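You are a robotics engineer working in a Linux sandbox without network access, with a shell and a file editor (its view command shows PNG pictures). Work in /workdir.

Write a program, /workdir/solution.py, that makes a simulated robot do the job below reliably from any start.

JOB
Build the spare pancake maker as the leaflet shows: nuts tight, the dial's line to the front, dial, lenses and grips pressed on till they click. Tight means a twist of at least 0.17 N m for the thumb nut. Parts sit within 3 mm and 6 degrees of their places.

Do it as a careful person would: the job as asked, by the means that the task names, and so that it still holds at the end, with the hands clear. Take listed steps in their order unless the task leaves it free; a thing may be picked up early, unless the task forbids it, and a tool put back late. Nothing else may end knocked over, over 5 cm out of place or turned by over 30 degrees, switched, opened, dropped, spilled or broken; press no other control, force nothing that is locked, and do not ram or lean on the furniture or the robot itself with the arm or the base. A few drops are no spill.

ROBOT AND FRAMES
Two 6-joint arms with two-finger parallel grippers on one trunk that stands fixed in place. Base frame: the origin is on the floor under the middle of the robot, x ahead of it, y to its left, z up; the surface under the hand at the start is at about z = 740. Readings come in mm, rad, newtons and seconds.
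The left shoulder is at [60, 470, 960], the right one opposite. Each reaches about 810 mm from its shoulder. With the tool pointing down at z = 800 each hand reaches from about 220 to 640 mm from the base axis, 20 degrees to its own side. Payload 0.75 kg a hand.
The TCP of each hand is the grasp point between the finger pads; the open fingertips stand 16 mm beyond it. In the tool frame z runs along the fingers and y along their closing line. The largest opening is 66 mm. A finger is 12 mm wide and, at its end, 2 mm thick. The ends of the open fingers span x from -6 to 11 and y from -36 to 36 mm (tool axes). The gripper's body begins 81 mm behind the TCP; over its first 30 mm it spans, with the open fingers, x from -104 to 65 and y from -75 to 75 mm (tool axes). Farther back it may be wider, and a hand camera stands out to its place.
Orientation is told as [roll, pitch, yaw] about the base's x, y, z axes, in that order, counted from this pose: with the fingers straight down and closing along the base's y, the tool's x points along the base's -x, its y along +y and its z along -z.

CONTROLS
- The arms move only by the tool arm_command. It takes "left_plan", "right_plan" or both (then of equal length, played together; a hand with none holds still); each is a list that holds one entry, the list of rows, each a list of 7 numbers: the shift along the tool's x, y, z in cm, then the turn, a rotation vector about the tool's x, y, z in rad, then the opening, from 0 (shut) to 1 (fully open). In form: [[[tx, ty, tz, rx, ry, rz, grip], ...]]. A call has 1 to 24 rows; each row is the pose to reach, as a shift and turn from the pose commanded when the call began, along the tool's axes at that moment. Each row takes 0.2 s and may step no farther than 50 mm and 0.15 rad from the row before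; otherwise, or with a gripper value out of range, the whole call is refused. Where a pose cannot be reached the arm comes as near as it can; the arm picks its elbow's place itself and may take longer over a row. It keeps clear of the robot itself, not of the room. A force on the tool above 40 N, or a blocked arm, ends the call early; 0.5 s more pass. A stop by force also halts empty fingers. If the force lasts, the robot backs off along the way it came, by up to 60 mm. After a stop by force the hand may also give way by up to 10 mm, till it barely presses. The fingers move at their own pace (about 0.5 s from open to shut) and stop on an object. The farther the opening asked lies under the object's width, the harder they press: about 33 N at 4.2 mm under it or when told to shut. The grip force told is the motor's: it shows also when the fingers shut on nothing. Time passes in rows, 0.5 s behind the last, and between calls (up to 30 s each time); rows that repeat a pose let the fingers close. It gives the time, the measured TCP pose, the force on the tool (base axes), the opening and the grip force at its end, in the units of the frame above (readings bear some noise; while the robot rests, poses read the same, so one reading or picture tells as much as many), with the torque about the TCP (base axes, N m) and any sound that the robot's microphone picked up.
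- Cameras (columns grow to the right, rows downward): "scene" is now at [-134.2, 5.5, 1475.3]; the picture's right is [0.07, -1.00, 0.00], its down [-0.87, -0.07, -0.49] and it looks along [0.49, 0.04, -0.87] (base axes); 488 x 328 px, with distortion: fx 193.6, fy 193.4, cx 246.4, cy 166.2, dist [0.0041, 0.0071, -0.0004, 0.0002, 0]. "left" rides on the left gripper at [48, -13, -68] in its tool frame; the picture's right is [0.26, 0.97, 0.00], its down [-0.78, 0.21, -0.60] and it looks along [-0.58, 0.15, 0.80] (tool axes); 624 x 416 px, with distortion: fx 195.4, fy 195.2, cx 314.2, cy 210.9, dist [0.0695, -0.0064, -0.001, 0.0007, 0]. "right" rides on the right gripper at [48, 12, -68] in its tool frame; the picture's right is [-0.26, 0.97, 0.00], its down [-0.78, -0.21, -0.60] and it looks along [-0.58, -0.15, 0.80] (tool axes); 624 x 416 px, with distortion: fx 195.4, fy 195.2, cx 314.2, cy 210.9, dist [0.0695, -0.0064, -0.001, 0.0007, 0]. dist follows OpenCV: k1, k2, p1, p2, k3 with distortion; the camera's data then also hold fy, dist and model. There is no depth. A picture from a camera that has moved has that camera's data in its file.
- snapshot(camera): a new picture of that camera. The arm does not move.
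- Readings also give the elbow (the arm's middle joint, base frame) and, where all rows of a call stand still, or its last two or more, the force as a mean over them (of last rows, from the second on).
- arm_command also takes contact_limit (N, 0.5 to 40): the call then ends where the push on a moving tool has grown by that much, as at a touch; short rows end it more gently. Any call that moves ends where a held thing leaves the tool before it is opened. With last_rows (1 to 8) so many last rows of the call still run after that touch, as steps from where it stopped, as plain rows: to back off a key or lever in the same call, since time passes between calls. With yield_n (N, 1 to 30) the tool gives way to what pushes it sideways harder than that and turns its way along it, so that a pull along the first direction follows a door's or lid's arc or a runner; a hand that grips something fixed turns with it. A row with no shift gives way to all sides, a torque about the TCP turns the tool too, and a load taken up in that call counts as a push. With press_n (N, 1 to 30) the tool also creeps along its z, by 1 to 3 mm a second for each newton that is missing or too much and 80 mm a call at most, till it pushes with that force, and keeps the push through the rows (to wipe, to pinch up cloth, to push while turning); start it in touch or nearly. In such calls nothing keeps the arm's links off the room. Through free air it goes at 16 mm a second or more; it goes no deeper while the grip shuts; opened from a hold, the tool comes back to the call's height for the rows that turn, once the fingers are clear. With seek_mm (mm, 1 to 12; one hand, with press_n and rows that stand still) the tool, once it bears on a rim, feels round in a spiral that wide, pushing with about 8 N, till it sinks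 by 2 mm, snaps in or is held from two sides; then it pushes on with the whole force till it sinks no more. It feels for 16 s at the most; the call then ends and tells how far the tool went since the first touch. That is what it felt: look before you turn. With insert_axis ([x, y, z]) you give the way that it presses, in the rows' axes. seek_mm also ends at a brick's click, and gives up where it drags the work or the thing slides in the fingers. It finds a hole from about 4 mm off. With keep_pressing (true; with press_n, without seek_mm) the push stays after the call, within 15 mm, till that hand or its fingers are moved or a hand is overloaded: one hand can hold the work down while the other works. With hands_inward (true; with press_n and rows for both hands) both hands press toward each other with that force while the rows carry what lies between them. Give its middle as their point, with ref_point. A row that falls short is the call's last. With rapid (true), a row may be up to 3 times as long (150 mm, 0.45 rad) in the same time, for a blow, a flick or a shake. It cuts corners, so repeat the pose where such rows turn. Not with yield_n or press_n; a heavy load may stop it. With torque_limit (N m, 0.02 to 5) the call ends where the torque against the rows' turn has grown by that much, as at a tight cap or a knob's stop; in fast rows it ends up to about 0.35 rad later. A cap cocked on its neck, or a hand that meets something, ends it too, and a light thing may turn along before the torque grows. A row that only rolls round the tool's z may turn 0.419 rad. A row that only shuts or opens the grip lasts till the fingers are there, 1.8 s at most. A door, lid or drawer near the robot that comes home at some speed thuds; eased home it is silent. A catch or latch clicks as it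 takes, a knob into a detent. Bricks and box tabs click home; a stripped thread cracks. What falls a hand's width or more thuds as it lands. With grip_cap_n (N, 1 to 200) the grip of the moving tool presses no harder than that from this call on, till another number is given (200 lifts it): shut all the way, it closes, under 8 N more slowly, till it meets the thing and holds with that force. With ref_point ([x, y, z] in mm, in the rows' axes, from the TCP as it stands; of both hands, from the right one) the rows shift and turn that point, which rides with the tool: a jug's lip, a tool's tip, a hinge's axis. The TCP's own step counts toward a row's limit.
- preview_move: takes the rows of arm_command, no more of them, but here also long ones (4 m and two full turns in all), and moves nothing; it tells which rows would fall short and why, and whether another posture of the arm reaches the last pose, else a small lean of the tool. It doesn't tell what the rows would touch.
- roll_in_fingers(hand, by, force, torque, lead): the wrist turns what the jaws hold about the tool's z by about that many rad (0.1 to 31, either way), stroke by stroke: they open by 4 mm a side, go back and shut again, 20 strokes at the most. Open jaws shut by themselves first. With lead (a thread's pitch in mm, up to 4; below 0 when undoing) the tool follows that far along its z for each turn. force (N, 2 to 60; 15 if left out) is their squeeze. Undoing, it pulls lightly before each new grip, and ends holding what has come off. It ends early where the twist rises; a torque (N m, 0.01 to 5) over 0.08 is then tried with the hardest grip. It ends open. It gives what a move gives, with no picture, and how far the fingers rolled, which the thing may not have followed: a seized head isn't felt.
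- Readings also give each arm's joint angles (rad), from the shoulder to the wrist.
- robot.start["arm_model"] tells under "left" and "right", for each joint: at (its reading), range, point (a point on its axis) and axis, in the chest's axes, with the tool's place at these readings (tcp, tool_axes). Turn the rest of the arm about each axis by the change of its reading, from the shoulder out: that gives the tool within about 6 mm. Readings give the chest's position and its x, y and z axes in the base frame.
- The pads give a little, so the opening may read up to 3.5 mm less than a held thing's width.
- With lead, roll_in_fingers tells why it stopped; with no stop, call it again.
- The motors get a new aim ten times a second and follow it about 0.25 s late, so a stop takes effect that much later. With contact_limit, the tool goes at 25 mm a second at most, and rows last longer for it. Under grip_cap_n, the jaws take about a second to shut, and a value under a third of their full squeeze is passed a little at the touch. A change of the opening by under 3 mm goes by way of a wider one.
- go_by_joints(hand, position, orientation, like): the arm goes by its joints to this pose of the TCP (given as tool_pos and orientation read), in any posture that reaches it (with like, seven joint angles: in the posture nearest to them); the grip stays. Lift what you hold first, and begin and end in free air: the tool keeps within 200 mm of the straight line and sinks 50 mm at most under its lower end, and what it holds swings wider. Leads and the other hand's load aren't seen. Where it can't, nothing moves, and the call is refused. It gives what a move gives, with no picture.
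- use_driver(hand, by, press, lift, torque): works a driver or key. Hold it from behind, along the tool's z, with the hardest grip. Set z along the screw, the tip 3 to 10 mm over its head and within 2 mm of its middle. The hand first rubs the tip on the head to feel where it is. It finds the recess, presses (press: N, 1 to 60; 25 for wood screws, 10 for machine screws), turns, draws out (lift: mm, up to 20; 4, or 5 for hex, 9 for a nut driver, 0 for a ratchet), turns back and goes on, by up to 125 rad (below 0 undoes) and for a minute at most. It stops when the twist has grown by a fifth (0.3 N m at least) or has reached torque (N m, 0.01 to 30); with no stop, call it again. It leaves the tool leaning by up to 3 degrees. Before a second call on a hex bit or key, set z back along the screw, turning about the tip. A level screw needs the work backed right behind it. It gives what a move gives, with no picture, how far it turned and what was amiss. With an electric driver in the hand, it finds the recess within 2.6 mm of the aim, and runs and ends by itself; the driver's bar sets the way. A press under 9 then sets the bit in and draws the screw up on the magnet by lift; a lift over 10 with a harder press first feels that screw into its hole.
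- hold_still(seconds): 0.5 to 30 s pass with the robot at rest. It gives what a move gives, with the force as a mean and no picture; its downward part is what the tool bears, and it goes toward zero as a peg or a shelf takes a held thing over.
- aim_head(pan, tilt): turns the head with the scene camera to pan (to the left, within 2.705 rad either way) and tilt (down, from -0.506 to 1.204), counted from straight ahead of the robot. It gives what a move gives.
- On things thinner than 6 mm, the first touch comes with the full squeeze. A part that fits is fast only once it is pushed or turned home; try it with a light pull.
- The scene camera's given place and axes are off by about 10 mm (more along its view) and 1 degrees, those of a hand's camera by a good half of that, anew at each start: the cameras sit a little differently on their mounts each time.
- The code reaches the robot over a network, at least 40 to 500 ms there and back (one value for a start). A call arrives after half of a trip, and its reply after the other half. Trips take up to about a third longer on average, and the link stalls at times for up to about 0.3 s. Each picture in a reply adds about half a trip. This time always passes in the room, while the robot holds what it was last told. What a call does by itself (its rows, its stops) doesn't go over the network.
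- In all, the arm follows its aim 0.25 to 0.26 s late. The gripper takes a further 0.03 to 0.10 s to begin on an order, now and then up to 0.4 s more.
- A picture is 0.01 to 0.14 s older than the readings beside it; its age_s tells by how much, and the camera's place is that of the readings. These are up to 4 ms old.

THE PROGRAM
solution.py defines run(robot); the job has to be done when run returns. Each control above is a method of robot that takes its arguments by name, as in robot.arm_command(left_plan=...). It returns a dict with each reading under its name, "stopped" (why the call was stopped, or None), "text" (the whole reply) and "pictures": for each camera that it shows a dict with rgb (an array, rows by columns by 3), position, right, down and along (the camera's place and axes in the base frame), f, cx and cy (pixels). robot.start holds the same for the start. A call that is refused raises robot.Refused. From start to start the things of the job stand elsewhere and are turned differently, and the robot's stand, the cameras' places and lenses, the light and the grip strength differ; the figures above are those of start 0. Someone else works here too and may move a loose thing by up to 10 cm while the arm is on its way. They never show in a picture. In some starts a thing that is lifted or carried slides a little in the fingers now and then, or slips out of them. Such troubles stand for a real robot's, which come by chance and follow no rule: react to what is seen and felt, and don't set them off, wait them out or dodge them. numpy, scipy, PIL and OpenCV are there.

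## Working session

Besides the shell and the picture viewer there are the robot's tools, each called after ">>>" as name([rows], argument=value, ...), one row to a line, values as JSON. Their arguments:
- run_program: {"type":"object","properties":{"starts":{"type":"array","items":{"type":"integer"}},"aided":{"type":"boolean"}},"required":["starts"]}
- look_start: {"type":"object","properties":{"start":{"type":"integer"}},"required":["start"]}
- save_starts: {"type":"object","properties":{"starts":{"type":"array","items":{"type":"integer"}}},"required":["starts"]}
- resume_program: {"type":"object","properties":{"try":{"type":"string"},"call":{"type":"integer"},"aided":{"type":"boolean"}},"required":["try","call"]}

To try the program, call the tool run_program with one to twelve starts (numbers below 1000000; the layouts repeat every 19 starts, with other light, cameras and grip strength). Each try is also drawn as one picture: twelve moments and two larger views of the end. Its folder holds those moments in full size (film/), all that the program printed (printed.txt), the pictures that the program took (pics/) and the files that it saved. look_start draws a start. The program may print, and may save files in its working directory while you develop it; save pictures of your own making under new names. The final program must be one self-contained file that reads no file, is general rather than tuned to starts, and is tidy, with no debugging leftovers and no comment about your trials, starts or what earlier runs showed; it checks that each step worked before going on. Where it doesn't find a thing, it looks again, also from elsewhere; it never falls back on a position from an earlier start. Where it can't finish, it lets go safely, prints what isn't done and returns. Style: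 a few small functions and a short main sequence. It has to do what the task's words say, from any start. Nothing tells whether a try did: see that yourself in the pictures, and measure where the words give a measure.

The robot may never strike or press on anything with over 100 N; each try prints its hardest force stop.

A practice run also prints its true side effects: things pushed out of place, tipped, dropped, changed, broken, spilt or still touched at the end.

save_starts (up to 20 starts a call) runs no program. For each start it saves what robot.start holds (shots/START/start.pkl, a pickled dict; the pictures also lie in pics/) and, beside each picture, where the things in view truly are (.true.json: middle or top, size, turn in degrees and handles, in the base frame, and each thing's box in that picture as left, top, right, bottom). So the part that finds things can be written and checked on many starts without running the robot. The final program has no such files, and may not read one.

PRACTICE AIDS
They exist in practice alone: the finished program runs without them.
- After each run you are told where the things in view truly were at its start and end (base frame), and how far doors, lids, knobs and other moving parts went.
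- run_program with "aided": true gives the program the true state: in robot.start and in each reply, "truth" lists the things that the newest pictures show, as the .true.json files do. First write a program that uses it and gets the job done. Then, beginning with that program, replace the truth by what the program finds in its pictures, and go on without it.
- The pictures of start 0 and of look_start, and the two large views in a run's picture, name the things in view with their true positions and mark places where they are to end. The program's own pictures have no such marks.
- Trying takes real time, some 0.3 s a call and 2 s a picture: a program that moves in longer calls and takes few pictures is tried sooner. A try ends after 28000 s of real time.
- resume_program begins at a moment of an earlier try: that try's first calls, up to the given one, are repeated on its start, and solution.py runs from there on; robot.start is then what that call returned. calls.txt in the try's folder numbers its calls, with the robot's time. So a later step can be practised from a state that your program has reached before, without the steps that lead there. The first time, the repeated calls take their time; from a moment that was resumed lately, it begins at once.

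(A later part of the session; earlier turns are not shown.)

View /workdir/v/a.png

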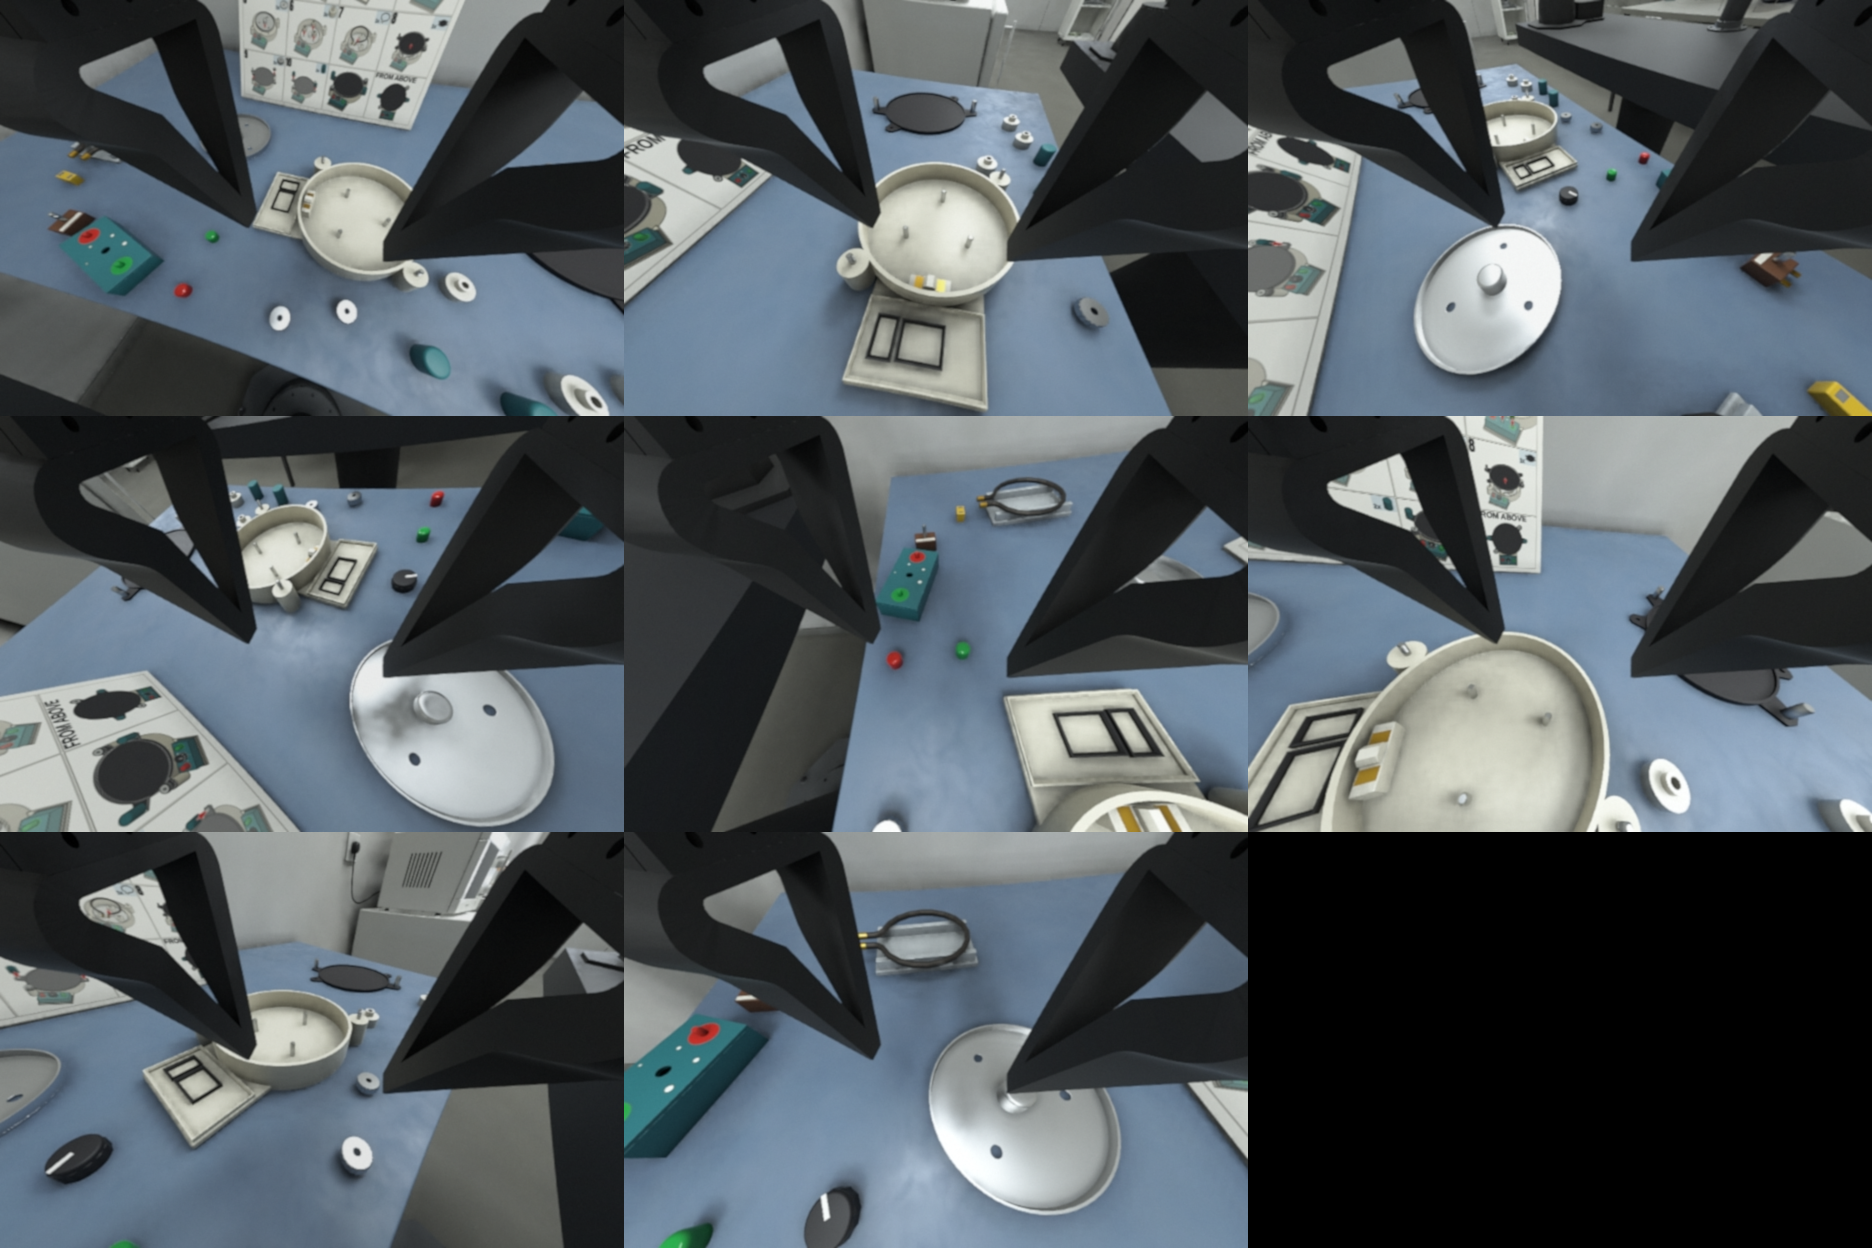

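```bash
cd /workdir; ls; wc -l src/*.py x/*.py
```

```text
__pycache__
base0.py
build.sh
bund.py
cal0.pkl
cams.pkl
dev.py
fing.py
hb.pkl
hb2.pkl
parts.pkl
pics
runs
shots
show.py
solution.py
src
src_old3
start0
t1.py
t10.py
t11.py
t12.py
t13.py
t14.py
t15.py
t16.py
t17.py
t18.py
t19.py
t2.py
t20.py
t21.py
t3.py
t4.py
t5.py
t6.py
t7.py
t8.py
t9.py
tools.py
v
x
  102 src/a_geometry.py
  159 src/b_solids.py
   64 src/c_parts.py
  150 src/d_vision.py
  153 src/e_arm.py
   61 src/f_world.py
  159 src/g_hand.py
  254 src/i_plan.py
  218 src/j_moves.py
   26 src/k_main.py
   39 x/data.py
   56 x/e1.py
   19 x/e2.py
   26 x/e3.py
   14 x/e4.py
  104 x/lib.py
   33 x/servo.py
 1637 total
```

```bash
cd /workdir; cat src/a_*.py src/b_*.py src/c_*.py src/d_*.py
```

```text
"""Builds the spare pancake maker in the leaflet's order.

The joints read some degrees wrong, so every grasp and every fit is steered by the hand's camera: the edges of
simple solid models of the parts are matched to the picture. Lengths are in mm, angles in rad, poses are 4 x 4.
"""
import functools
import itertools
import math
from dataclasses import dataclass, field

import cv2
import numpy as np
from scipy.spatial import cKDTree
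from scipy.spatial.transform import Rotation

TABLE = 740.0
UP = np.array([0.0, 0.0, 1.0])


class Trouble(Exception):
    """A step did not work."""


class Lost(Trouble):
    """A part is not where it was thought to be."""

    def __init__(self, part):
        super().__init__(f"the {part.kind} is not where it was")
        self.part = part


# ---------------------------------------------------------------- poses

def turn(vector):
    return cv2.Rodrigues(np.asarray(vector, float))[0]


def turn_vector(rotation):
    return Rotation.from_matrix(rotation[:3, :3]).as_rotvec()


def pose(place=(0, 0, 0), rotation=np.eye(3)):
    result = np.eye(4)
    result[:3, :3], result[:3, 3] = rotation, place
    return result


def upright(x, y, z=TABLE, yaw=0.0):
    return pose((x, y, z), turn((0, 0, yaw)))


def inverse(frame):
    return pose(-frame[:3, :3].T @ frame[:3, 3], frame[:3, :3].T)


def carry(frame, points):
    return np.asarray(points, float) @ frame[:3, :3].T + frame[:3, 3]


def nudged(frame, step):
    """The frame shifted by step[:3] and turned by step[3:], along its own axes."""
    return frame @ pose(step[:3], turn(step[3:]))


def step_between(first, second):
    relative = inverse(first) @ second
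    return np.r_[relative[:3, 3], turn_vector(relative)]


def adjoint(frame):
    """Turns small steps along the axes of a frame into steps along the axes that the frame is given in."""
    rotation = frame[:3, :3]
    return np.block([[rotation, np.cross(frame[:3, 3], rotation.T).T], [0 * rotation, rotation]])


def shifted(frame, shift):
    return pose(frame[:3, 3] + shift, frame[:3, :3])


def yaw_of(frame):
    return math.atan2(frame[1, 0], frame[0, 0])


def tilt_of(frame):
    return math.acos(min(abs(frame[2, 2]), 1.0))


def wrap(angle, period=2 * math.pi):
    return (angle + period / 2) % period - period / 2


def norm(vectors):
    return np.linalg.norm(vectors, axis=-1)


def unit(vectors):
    return vectors / (norm(vectors)[..., None] + 1e-12)


def polar(radius, degrees):
    return radius * math.cos(math.radians(degrees)), radius * math.sin(math.radians(degrees))


# ---------------------------------------------------------------- solids: their edges, and where rays enter them

PAINT = 0.02


def spaced(length):
    count = int(np.clip(round(length / 2.0), 3, 150))
    return (np.arange(count)[:, None] + 0.5) / count


def line(start, end):
    start, end = np.asarray(start, float), np.asarray(end, float)
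    share = spaced(norm(end - start))
    return np.c_[start + share * (end - start), np.tile(unit(end - start), (len(share), 1))]


def circle(centre, radius, z):
    angle = 2 * math.pi * spaced(max(2 * math.pi * radius, 32))
    return np.c_[centre + radius * np.c_[np.cos(angle), np.sin(angle)], 0 * angle + z,
                 -np.sin(angle), np.cos(angle), 0 * angle]


def within_radius(offset, rays, radius):
    """The stretch of each ray that lies within the radius of an axis; offset and rays are square to that axis."""
    a, b = (rays ** 2).sum(-1) + 1e-12, (rays * offset).sum(-1)
    square = b * b - a * ((offset ** 2).sum(-1) - radius ** 2)
    root = np.sqrt(np.maximum(square, 0))
    return np.where(square > 0, (-b - root) / a, np.inf), (-b + root) / a


def within_heights(eye, rays, low, high):
    ends = (np.array([[low], [high]]) - eye[2]) / (rays[:, 2] + 1e-12)
    return ends.min(0), ends.max(0)


class Round:
    """An upright cylinder or tube. One with no height is a painted disc; a smooth one shows only its outline."""

    def __init__(self, colour, radius, low, high, at=(0, 0), bore=0.0, smooth=False):
        self.colour, self.radius, self.low, self.high, self.bore = colour, radius, low, max(high, low + PAINT), bore
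        self.at, self.smooth = np.array(at, float), smooth

    def edges(self, eye):
        result = [circle(self.at, radius, self.high) for radius in (self.radius, self.bore) if radius]
        if self.high - self.low > 1:
            result.append(circle(self.at, self.radius, self.low))
            away = eye[:2] - self.at
            spread = math.degrees(math.acos(min(self.radius / norm(away), 1)))
            for side in (-spread, spread):
                foot = self.at + polar(self.radius + 0.02, math.degrees(math.atan2(away[1], away[0])) + side)
                result.append(line((*foot, self.low), (*foot, self.high)))
        return np.vstack(result)

    def enter(self, eye, rays):
        top, bottom = within_heights(eye, rays, self.low, self.high)
        near, far = within_radius(eye[:2] - self.at, rays[:, :2], self.radius)
        depth = np.maximum(top, near)
        if self.bore:
            inside, wall = within_radius(eye[:2] - self.at, rays[:, :2], self.bore)
            depth = np.where((inside < depth) & (depth < wall), wall, depth)
        return np.where((depth < np.minimum(bottom, far)) & (depth > 0), depth, np.inf), depth == top


class Prism:
    """An upright convex prism, its corners counter-clockwise. One with no height is a painted patch."""
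    smooth = False

    def __init__(self, colour, corners, low, high):
        self.colour, self.corners, self.low, self.high = colour, np.array(corners, float), low, max(high, low + PAINT)

    def edges(self, eye):
        result = []
        for a, b in zip(self.corners, np.roll(self.corners, -1, 0)):
            result.append(line((*a, self.high), (*b, self.high)))
            if self.high - self.low > 1:
                result += [line((*a, self.low), (*b, self.low)), line((*a, self.low), (*a, self.high))]
        return np.vstack(result)

    def enter(self, eye, rays):
        top, bottom = within_heights(eye, rays, self.low, self.high)
        outward = (np.roll(self.corners, -1, 0) - self.corners)[:, ::-1] * (1, -1)
        rate = rays[:, :2] @ outward.T + 1e-12
        crossing = ((self.corners - eye[:2]) * outward).sum(1) / rate
        depth = np.maximum(top, np.where(rate < 0, crossing, -np.inf).max(1))
        leave = np.minimum(bottom, np.where(rate > 0, crossing, np.inf).min(1))
        return np.where((depth < leave) & (depth > 0), depth, np.inf), depth == top


class Rod:
    """A bent round rod along a level path."""
    smooth = False

    def __init__(self, colour, radius, path, z):
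        self.colour, self.radius, self.path = colour, radius, np.array([(*point, z) for point in path], float)

    def edges(self, eye):
        axis = np.vstack([line(a, b) for a, b in zip(self.path, self.path[1:])])
        side = unit(np.cross(axis[:, 3:], eye - axis[:, :3])) * (self.radius + 0.05)
        return np.vstack([np.c_[axis[:, :3] + sign * side, axis[:, 3:]] for sign in (-1, 1)])

    def enter(self, eye, rays):
        along, length = unit(np.diff(self.path, axis=0)), norm(np.diff(self.path, axis=0))
        offset = eye - self.path[:-1]
        start, rate = (offset * along).sum(1), rays @ along.T
        depth = within_radius(offset - start[:, None] * along, rays[:, None] - rate[..., None] * along, self.radius)[0]
        reach = start + rate * np.minimum(depth, 1e6)
        depth = np.where((reach > -0.5) & (reach < length + 0.5) & (depth > 0), depth, np.inf).min(1)
        return depth, np.ones(len(rays), bool)


class Blade:
    """A fan of triangles round its first corner. Only the edges between the given corners count as its outline."""
    smooth = False

    def __init__(self, colour, corners, outline):
        self.colour, self.corners, self.outline = colour, np.array(corners, float), outline

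    def edges(self, eye):
        return np.vstack([line(self.corners[a], self.corners[b]) for a, b in self.outline])

    def enter(self, eye, rays):
        depth = np.full(len(rays), np.inf)
        for b, c in zip(self.corners[1:], self.corners[2:]):
            shares = rays @ np.linalg.inv(np.array([self.corners[0], b, c]) - eye)
            depth = np.minimum(depth, np.where((shares > 0).all(1), 1 / (shares.sum(1) + 1e-12), np.inf))
        return depth, np.ones(len(rays), bool)


def box(colour, width, depth, low, high, at=(0, 0)):
    return Prism(colour, np.array([(-1, -1), (1, -1), (1, 1), (-1, 1)]) * (width / 2, depth / 2) + at, low, high)


def cap(colour, radius, height, bevel):
    """A cylinder with a rounded upper edge."""
    return [Round(colour, radius - bevel * inward, 0, height - bevel * down, smooth=True)
            for inward, down in ((0, 0.8), (0.3, 0.28), (0.8, 0))]


def frame_of_bars(colour, width, depth, wall, low, high, at):
    """Four bars round an opening of that width and depth."""
    x, y = at
    return ([box(colour, width + 2 * wall, wall, low, high, (x, y + s * (depth + wall) / 2)) for s in (-1, 1)]
            + [box(colour, wall, depth, low, high, (x + s * (width + wall) / 2, y)) for s in (-1, 1)])


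def first_hit(bodies, eye, rays):
    """How far along each ray the first of the (solids, pose) bodies lies, its colour there, and a number per face."""
    depth, colour = np.full(len(rays), np.inf), np.tile(np.array(BLUE, float), (len(rays), 1))
    face = np.zeros(len(rays), int)
    for number, (solids, frame) in enumerate(bodies):
        local_eye, local_rays = carry(inverse(frame), eye), rays @ frame[:3, :3]
        for index, solid in enumerate(solids):
            entry, on_top = solid.enter(local_eye, local_rays)
            nearer = np.flatnonzero(entry < depth)
            depth[nearer] = entry[nearer]
            face[nearer] = 1000 * number + 1 + (0 if solid.smooth else 1 + 2 * index + on_top[nearer])
            colour[nearer] = np.where(on_top[nearer], 1.0, 0.65)[:, None] * solid.colour
    return depth, colour, face

# ---------------------------------------------------------------- the parts; x to the right, y to the back, z up

BLUE, CREAM, WHITE, BLACK, DARK = (110, 135, 165), (220, 216, 195), (225, 225, 215), (35, 35, 35), (70, 66, 66)
YELLOW, BROWN, TEAL, RED, GREEN = (190, 155, 25), (110, 70, 55), (50, 120, 120), (190, 35, 25), (35, 135, 55)
GREY, METAL = (150, 150, 150), (np.nan,) * 3
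SIDES = (-1, 1)
PINS = [polar(45, angle) for angle in (90, 210, 330)]
STUDS = [polar(108, angle) for angle in (225, 45)]
PEGS = [(-113.4, 0), (113.4, 0)]
PANEL, FUSE, LAMP = -125.7, -34.0, 36.0

WEDGE = [(5.95, 0, 16), (-3.85, -0.4, 15), (-29.65, 6.6, -57), (16.05, 21.5, -34)]
KNUCKLE = [(x, y, z) for y in (3, 24) for x, z in ((16, -34), (23.5, -43), (27.5, -54), (26, -66), (-27, -57), (-27, -85))]


def on_finger(points, side, opening):
    return (np.array(points) + (0, opening / 2, 0)) * (1, side, 1)


def ear(degrees, outline):
    corners = [(radius, -half) for radius, half in outline] + [(radius, half) for radius, half in outline[::-1]]
    return Prism(DARK, np.array(corners) @ turn((0, 0, math.radians(degrees)))[:2, :2].T, 0, 4.8)


def element_path():
    half = [(11, -75), (11, -63), (17.1, -55.9)] + [polar(58, angle) for angle in np.linspace(-66.4, 90, 12)]
    return half + [(-x, y) for x, y in half[-2::-1]]


MODELS = {
    "fingers": [Blade(BLACK, on_finger(WEDGE, s, 65.9), ((0, 1), (1, 2), (0, 3))) for s in SIDES],
    "housing": [Round(CREAM, 95, 5.9, 42.4, bore=90.5), Round(CREAM, 90.5, 5.9, 10.4),
                box(CREAM, 113.3, 79, 5.9, 10, (0, -119.4)),
                *frame_of_bars(CREAM, 106.8, 54.7, 3.25, 10, 14.8, (0, PANEL)),
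                *frame_of_bars(BLACK, 35.2, 25.2, 3, 10, 14.8, (0, PANEL)),
                *frame_of_bars(BLACK, 15.2, 27.2, 3, 10, 14.8, (FUSE, PANEL)),
                *[Round(CREAM, 14.5, 4, 42.4, at) for at in STUDS], *[Round(METAL, 2.9, 42.4, 57, at) for at in STUDS],
                *[Round(METAL, 3.35, 10.4, 30.9, at) for at in PINS],
                box(CREAM, 41, 12, 10.4, 30.8, (0, -81.6)), box(CREAM, 7, 12, 30.8, 41, (0, -81.6)),
                *[box(YELLOW, 8, 12, 30.8, 30.8, (11 * s, -81.6)) for s in SIDES]],
    "fuse": [box(YELLOW, 13.4, 25.3, 0.3, 15.8), *[box(GREY, 8, 4.2, 15.8, 15.9, (0, 8.1 * s)) for s in SIDES]],
    "thermostat": [box(BROWN, 34, 24, 0, 22), box(WHITE, 31, 5.4, 22, 22, (0, -8.2)), Round(METAL, 3, 22, 40),
                   *[box(YELLOW, 6.3, 7.5, 14, 15, (9.1 * s, 15.75)) for s in SIDES]],
    "cover": [box(TEAL, 106, 54, 0, 26), Round(BLACK, 4.6, 26, 26),
              *[Round(colour, radius, 26, top, (LAMP * s, 0)) for s, colour in zip(SIDES, (RED, GREEN))
                for radius, top in ((11, 26), (3.3, 36))],
              *[Round(WHITE, radius, 26, 26, polar(20.6, angle))
                for angle, radius in ((270, 1), (200, 1.45), (130, 2), (60, 2.5))]],
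    "green lens": cap(GREEN, 8, 16, 3),
    "red lens": cap(RED, 8, 16, 3),
    "dial": [Round(BLACK, 14, 0, 16), box(WHITE, 3.2, 11.5, 16, 16, (0, -7.5))],
    "shield": [Round(METAL, 72, 0, 9.5, bore=70.5), Round(METAL, 70.5, 0, 1.5), Round(METAL, 11, 1.5, 25),
               *[Round(BLACK, 4.4, 1.5, 1.5, at) for at in PINS]],
    "insulator": [Round(WHITE, 17, 0, 17.5), Round(WHITE, 7.5, 17.5, 27), Round(BLACK, 3.9, 27, 27)],
    "element": [Rod(DARK, 3.9, element_path(), 4), *[Rod(YELLOW, 3.9, [(11 * s, -75), (11 * s, -87)], 4) for s in SIDES]],
    "plate": [Round(DARK, 95, 0, 9, bore=92), Round(DARK, 92, 0, 5),
              *[ear(angle, ((90, 18.5), (122, 11.8), (125.7, 5))) for angle in (0, 180)],
              *[ear(angle, ((90, 16.6), (116, 11), (121, 4.9))) for angle in (45, 225)],
              *[Round(METAL, 5.2, 4.8, 31, at) for at in PEGS], *[Round(BLUE, 4, 4.8, 4.8, at) for at in STUDS]],
    "nut": [Round(METAL, 12, 3, 14.7), Round(BLACK, 3.2, 14.7, 14.7)],
    "grip": cap(TEAL, 13, 34, 4),
    "rest": [box(METAL, 84, 136, 0, 20)],
}

# ---------------------------------------------------------------- matching models to a picture

class View:
    """A picture with its lens. Points and poses are given in the camera's frame."""

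    def __init__(self, picture, hidden=None):
        self.rgb = cv2.GaussianBlur(picture["rgb"].astype(np.float32), (0, 0), 0.6)
        self.focal = np.array([picture["f"], picture["fy"]])
        self.centre = np.array([picture["cx"], picture["cy"]])
        self.distortion = np.array(picture["dist"], float)
        self.told = pose(picture["position"], np.array([picture[k] for k in ("right", "down", "along")]).T)
        self.told[:3, :3] = turn(turn_vector(self.told))
        self.hidden = np.zeros(self.rgb.shape[:2], bool) if hidden is None else hidden

    def project(self, points):
        flat = np.clip(points[..., :2] / np.maximum(points[..., 2:], 1.0), -2.2, 2.2)
        x, y = flat[..., 0], flat[..., 1]
        k1, k2, p1, p2, k3 = self.distortion
        r = x * x + y * y
        gain = 1 + r * (k1 + r * (k2 + r * k3))
        bent = np.stack([x * gain + 2 * p1 * x * y + p2 * (r + 2 * x * x),
                         y * gain + p1 * (r + 2 * y * y) + 2 * p2 * x * y], -1)
        return bent * self.focal + self.centre

    def rays(self, pixels):
        wanted = np.asarray(pixels, float)
        rays = np.concatenate([(wanted - self.centre) / self.focal, np.ones_like(wanted[..., :1])], -1)
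        for _ in range(12):
            rays[..., :2] += 0.8 * (wanted - self.project(rays)) / self.focal
        return rays

    def shows(self, points, margin=3):
        pixels = np.rint(self.project(points)).astype(int)
        limit = np.array(self.hidden.shape[::-1]) - 1
        inside = ((pixels >= margin) & (pixels <= limit - margin)).all(-1) & (points[..., 2] > 15)
        pixels = np.clip(pixels, 0, limit)
        return inside & ~self.hidden[pixels[..., 1], pixels[..., 0]]

    def colours(self, pixels, image=None):
        return cv2.remap(self.rgb if image is None else image, pixels.astype(np.float32), None, cv2.INTER_LINEAR,
                         borderMode=cv2.BORDER_REPLICATE)


class Outline:
    """The visible edges of a body, each with the steps in colour to expect across it, with either side in shadow."""

    def __init__(self, view, solids, frame, others=()):
        edges = np.vstack([solid.edges(inverse(frame)[:3, 3]) for solid in solids])
        index = np.flatnonzero(view.shows(carry(frame, edges[:, :3])))
        points, tangents = carry(frame, edges[index, :3]), edges[index, 3:] @ frame[:3, :3].T
        across = np.cross(points, tangents)
        aside = unit(across) * norm(points)[:, None] * 0.003
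        bodies = [(solids, frame), *others]
        hits = first_hit(bodies, np.zeros(3), np.vstack([points, points + aside, points - aside]))
        depth, colour, face = (np.split(values, 3) for values in hits)
        step = colour[1] - colour[2]
        shiny = np.isnan(step).any(1)
        keep = (depth[0] > 1 - 0.5 / norm(points)) & (norm(across) > 0.3 * norm(points))
        keep &= (face[1] != face[2]) & (shiny | (norm(np.nan_to_num(step)) > 30))
        self.view, self.index, self.points, self.shiny = view, index[keep], edges[index[keep], :3], shiny[keep]
        self.steps = unit(np.nan_to_num([a * colour[1][keep] - b * colour[2][keep] for a, b in ((1, 1), (1, 2), (2, 1))]))
        self.slack = np.maximum(0.9, 0.55 * view.focal[0] / norm(points[keep]))
        pixels = view.project(points[keep])
        self.tangent = unit(view.project(points[keep] + 0.1 * tangents[keep]) - pixels)
        self.normal = self.tangent[:, ::-1] * (-1, 1)
        self.normal *= np.sign(((view.project((points + aside)[keep]) - pixels) * self.normal).sum(1))[:, None]

    def pixels(self, frame):
        return self.view.project(carry(frame, self.points))

    def motion(self, frame):
        """How the edge pixels move with the six small steps of the body: edges x 2 x 6."""
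        sizes = np.array([0.01] * 3 + [1e-4] * 3)
        moved = np.stack([self.pixels(nudged(frame, step)) for step in np.diag(sizes)], -1)
        return (moved - self.pixels(frame)[..., None]) / sizes

    def response(self, change, some=slice(None)):
        """How well changes in colour (edges x places x 3) agree with the expected steps."""
        along = (change @ self.steps[:, some].transpose(1, 2, 0).astype(np.float32)).max(-1)
        return np.where(self.shiny[some, None], 0.8 * norm(change), along)

    def match(self, frame, reach):
        """For each edge point: how far along its normal the picture's edge lies, and how clear it is (0 to 1)."""
        offsets = np.arange(-reach - 1.5, reach + 1.6, 0.5)
        spots = self.pixels(frame)[:, None] + offsets[:, None] * self.normal[:, None]
        profile = sum(self.view.colours(spots + k * self.tangent[:, None]) for k in (-1, 0, 1)) / 3
        strength, offsets = self.response(profile[:, 2:] - profile[:, :-2]), offsets[1:-1]
        before, middle, after = strength[:, :-2], strength[:, 1:-1], strength[:, 2:]
        peaks = np.where((middle >= before) & (middle > after) & (middle > 0), middle, 0)
        best = (np.sqrt(peaks) * np.exp(-0.5 * (offsets[1:-1] / reach) ** 2)).argmax(1)
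        a, b, c, peak = (values[np.arange(len(best)), best] for values in (before, middle, after, peaks))
        fine = np.clip(0.5 * (a - c) / np.minimum(a - 2 * b + c, -1e-6), -1, 1)
        light = profile.mean((1, 2))
        return offsets[1:-1][best] + 0.5 * fine, np.clip((peak - 3) / (2 + 0.08 * light), 0, 1)

    def likely_steps(self, frame, spread, count):
        """The best few of many poses drawn from the covariance, as steps from the frame."""
        steps = np.random.default_rng(0).multivariate_normal(np.zeros(6), 1.5 * spread, 3000)
        steps[0] = 0
        some = np.unique(np.linspace(0, len(self.points) - 1, 160).astype(int))
        shifts = self.motion(frame)[some] @ steps.T
        blur = np.clip(shifts.std(2).mean() / 6, 0.8, 2.5)
        soft = cv2.GaussianBlur(self.view.rgb, (0, 0), blur)
        spots, normal = self.pixels(frame)[some, None] + shifts.transpose(0, 2, 1), self.normal[some, None] * blur
        change = self.view.colours(spots + normal, soft) - self.view.colours(spots - normal, soft)
        order, chosen = np.argsort(-np.tanh(self.response(change, some) / 50).sum(0)), []
        for k in order[:200]:
            if len(chosen) < count and all(np.abs(shifts[..., k] - shifts[..., j]).mean() > blur for j in chosen):
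                chosen.append(k)
        return steps[chosen]


@dataclass
class Fit:
    frame: np.ndarray
    information: np.ndarray
    quality: float
    edges: int


def refine(view, solids, start, expected, spread, others):
    """Pulls the model's edges onto the picture's, held near the expected pose by the covariance."""
    frame, stiffness, information, quality = start, np.linalg.inv(spread), np.zeros((6, 6)), 0.0
    for number, reach in enumerate((4, 3, 2.5, 2, 1.5, 1.5)):
        if number in (0, 3):
            outline = Outline(view, solids, frame, others)
        if len(outline.points) < 10:
            return Fit(frame, np.zeros((6, 6)), 0.0, 0)
        offset, clear = outline.match(frame, reach)
        slope = (outline.motion(frame) * outline.normal[..., None]).sum(1)
        step, drift = np.zeros(6), step_between(expected, frame)
        for _ in range(4):
            weight = clear / (1 + ((offset - slope @ step) / (0.35 * reach)) ** 2) ** 2
            weight *= 4 / (1 + len(weight) / 100)
            information = (slope.T * weight) @ slope
            step = np.linalg.solve(information + stiffness, slope.T @ (weight * offset) - stiffness @ drift)
        frame = nudged(frame, step)
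        quality = np.mean(np.sqrt(clear) * np.exp(-((offset - slope @ step) / outline.slack) ** 2))
    return Fit(frame, information, quality, len(outline.points))


def fit(view, solids, expected, spread, others=(), tries=3):
    """Finds a body in the picture, given its expected pose and the covariance of that pose."""
    outline = Outline(view, solids, expected, others)
    if len(outline.points) < 10:
        return Fit(expected, np.zeros((6, 6)), 0.0, 0)
    starts = [nudged(expected, step) for step in outline.likely_steps(expected, spread, tries)]
    return max((refine(view, solids, start, expected, spread, others) for start in starts), key=lambda f: f.quality)
```

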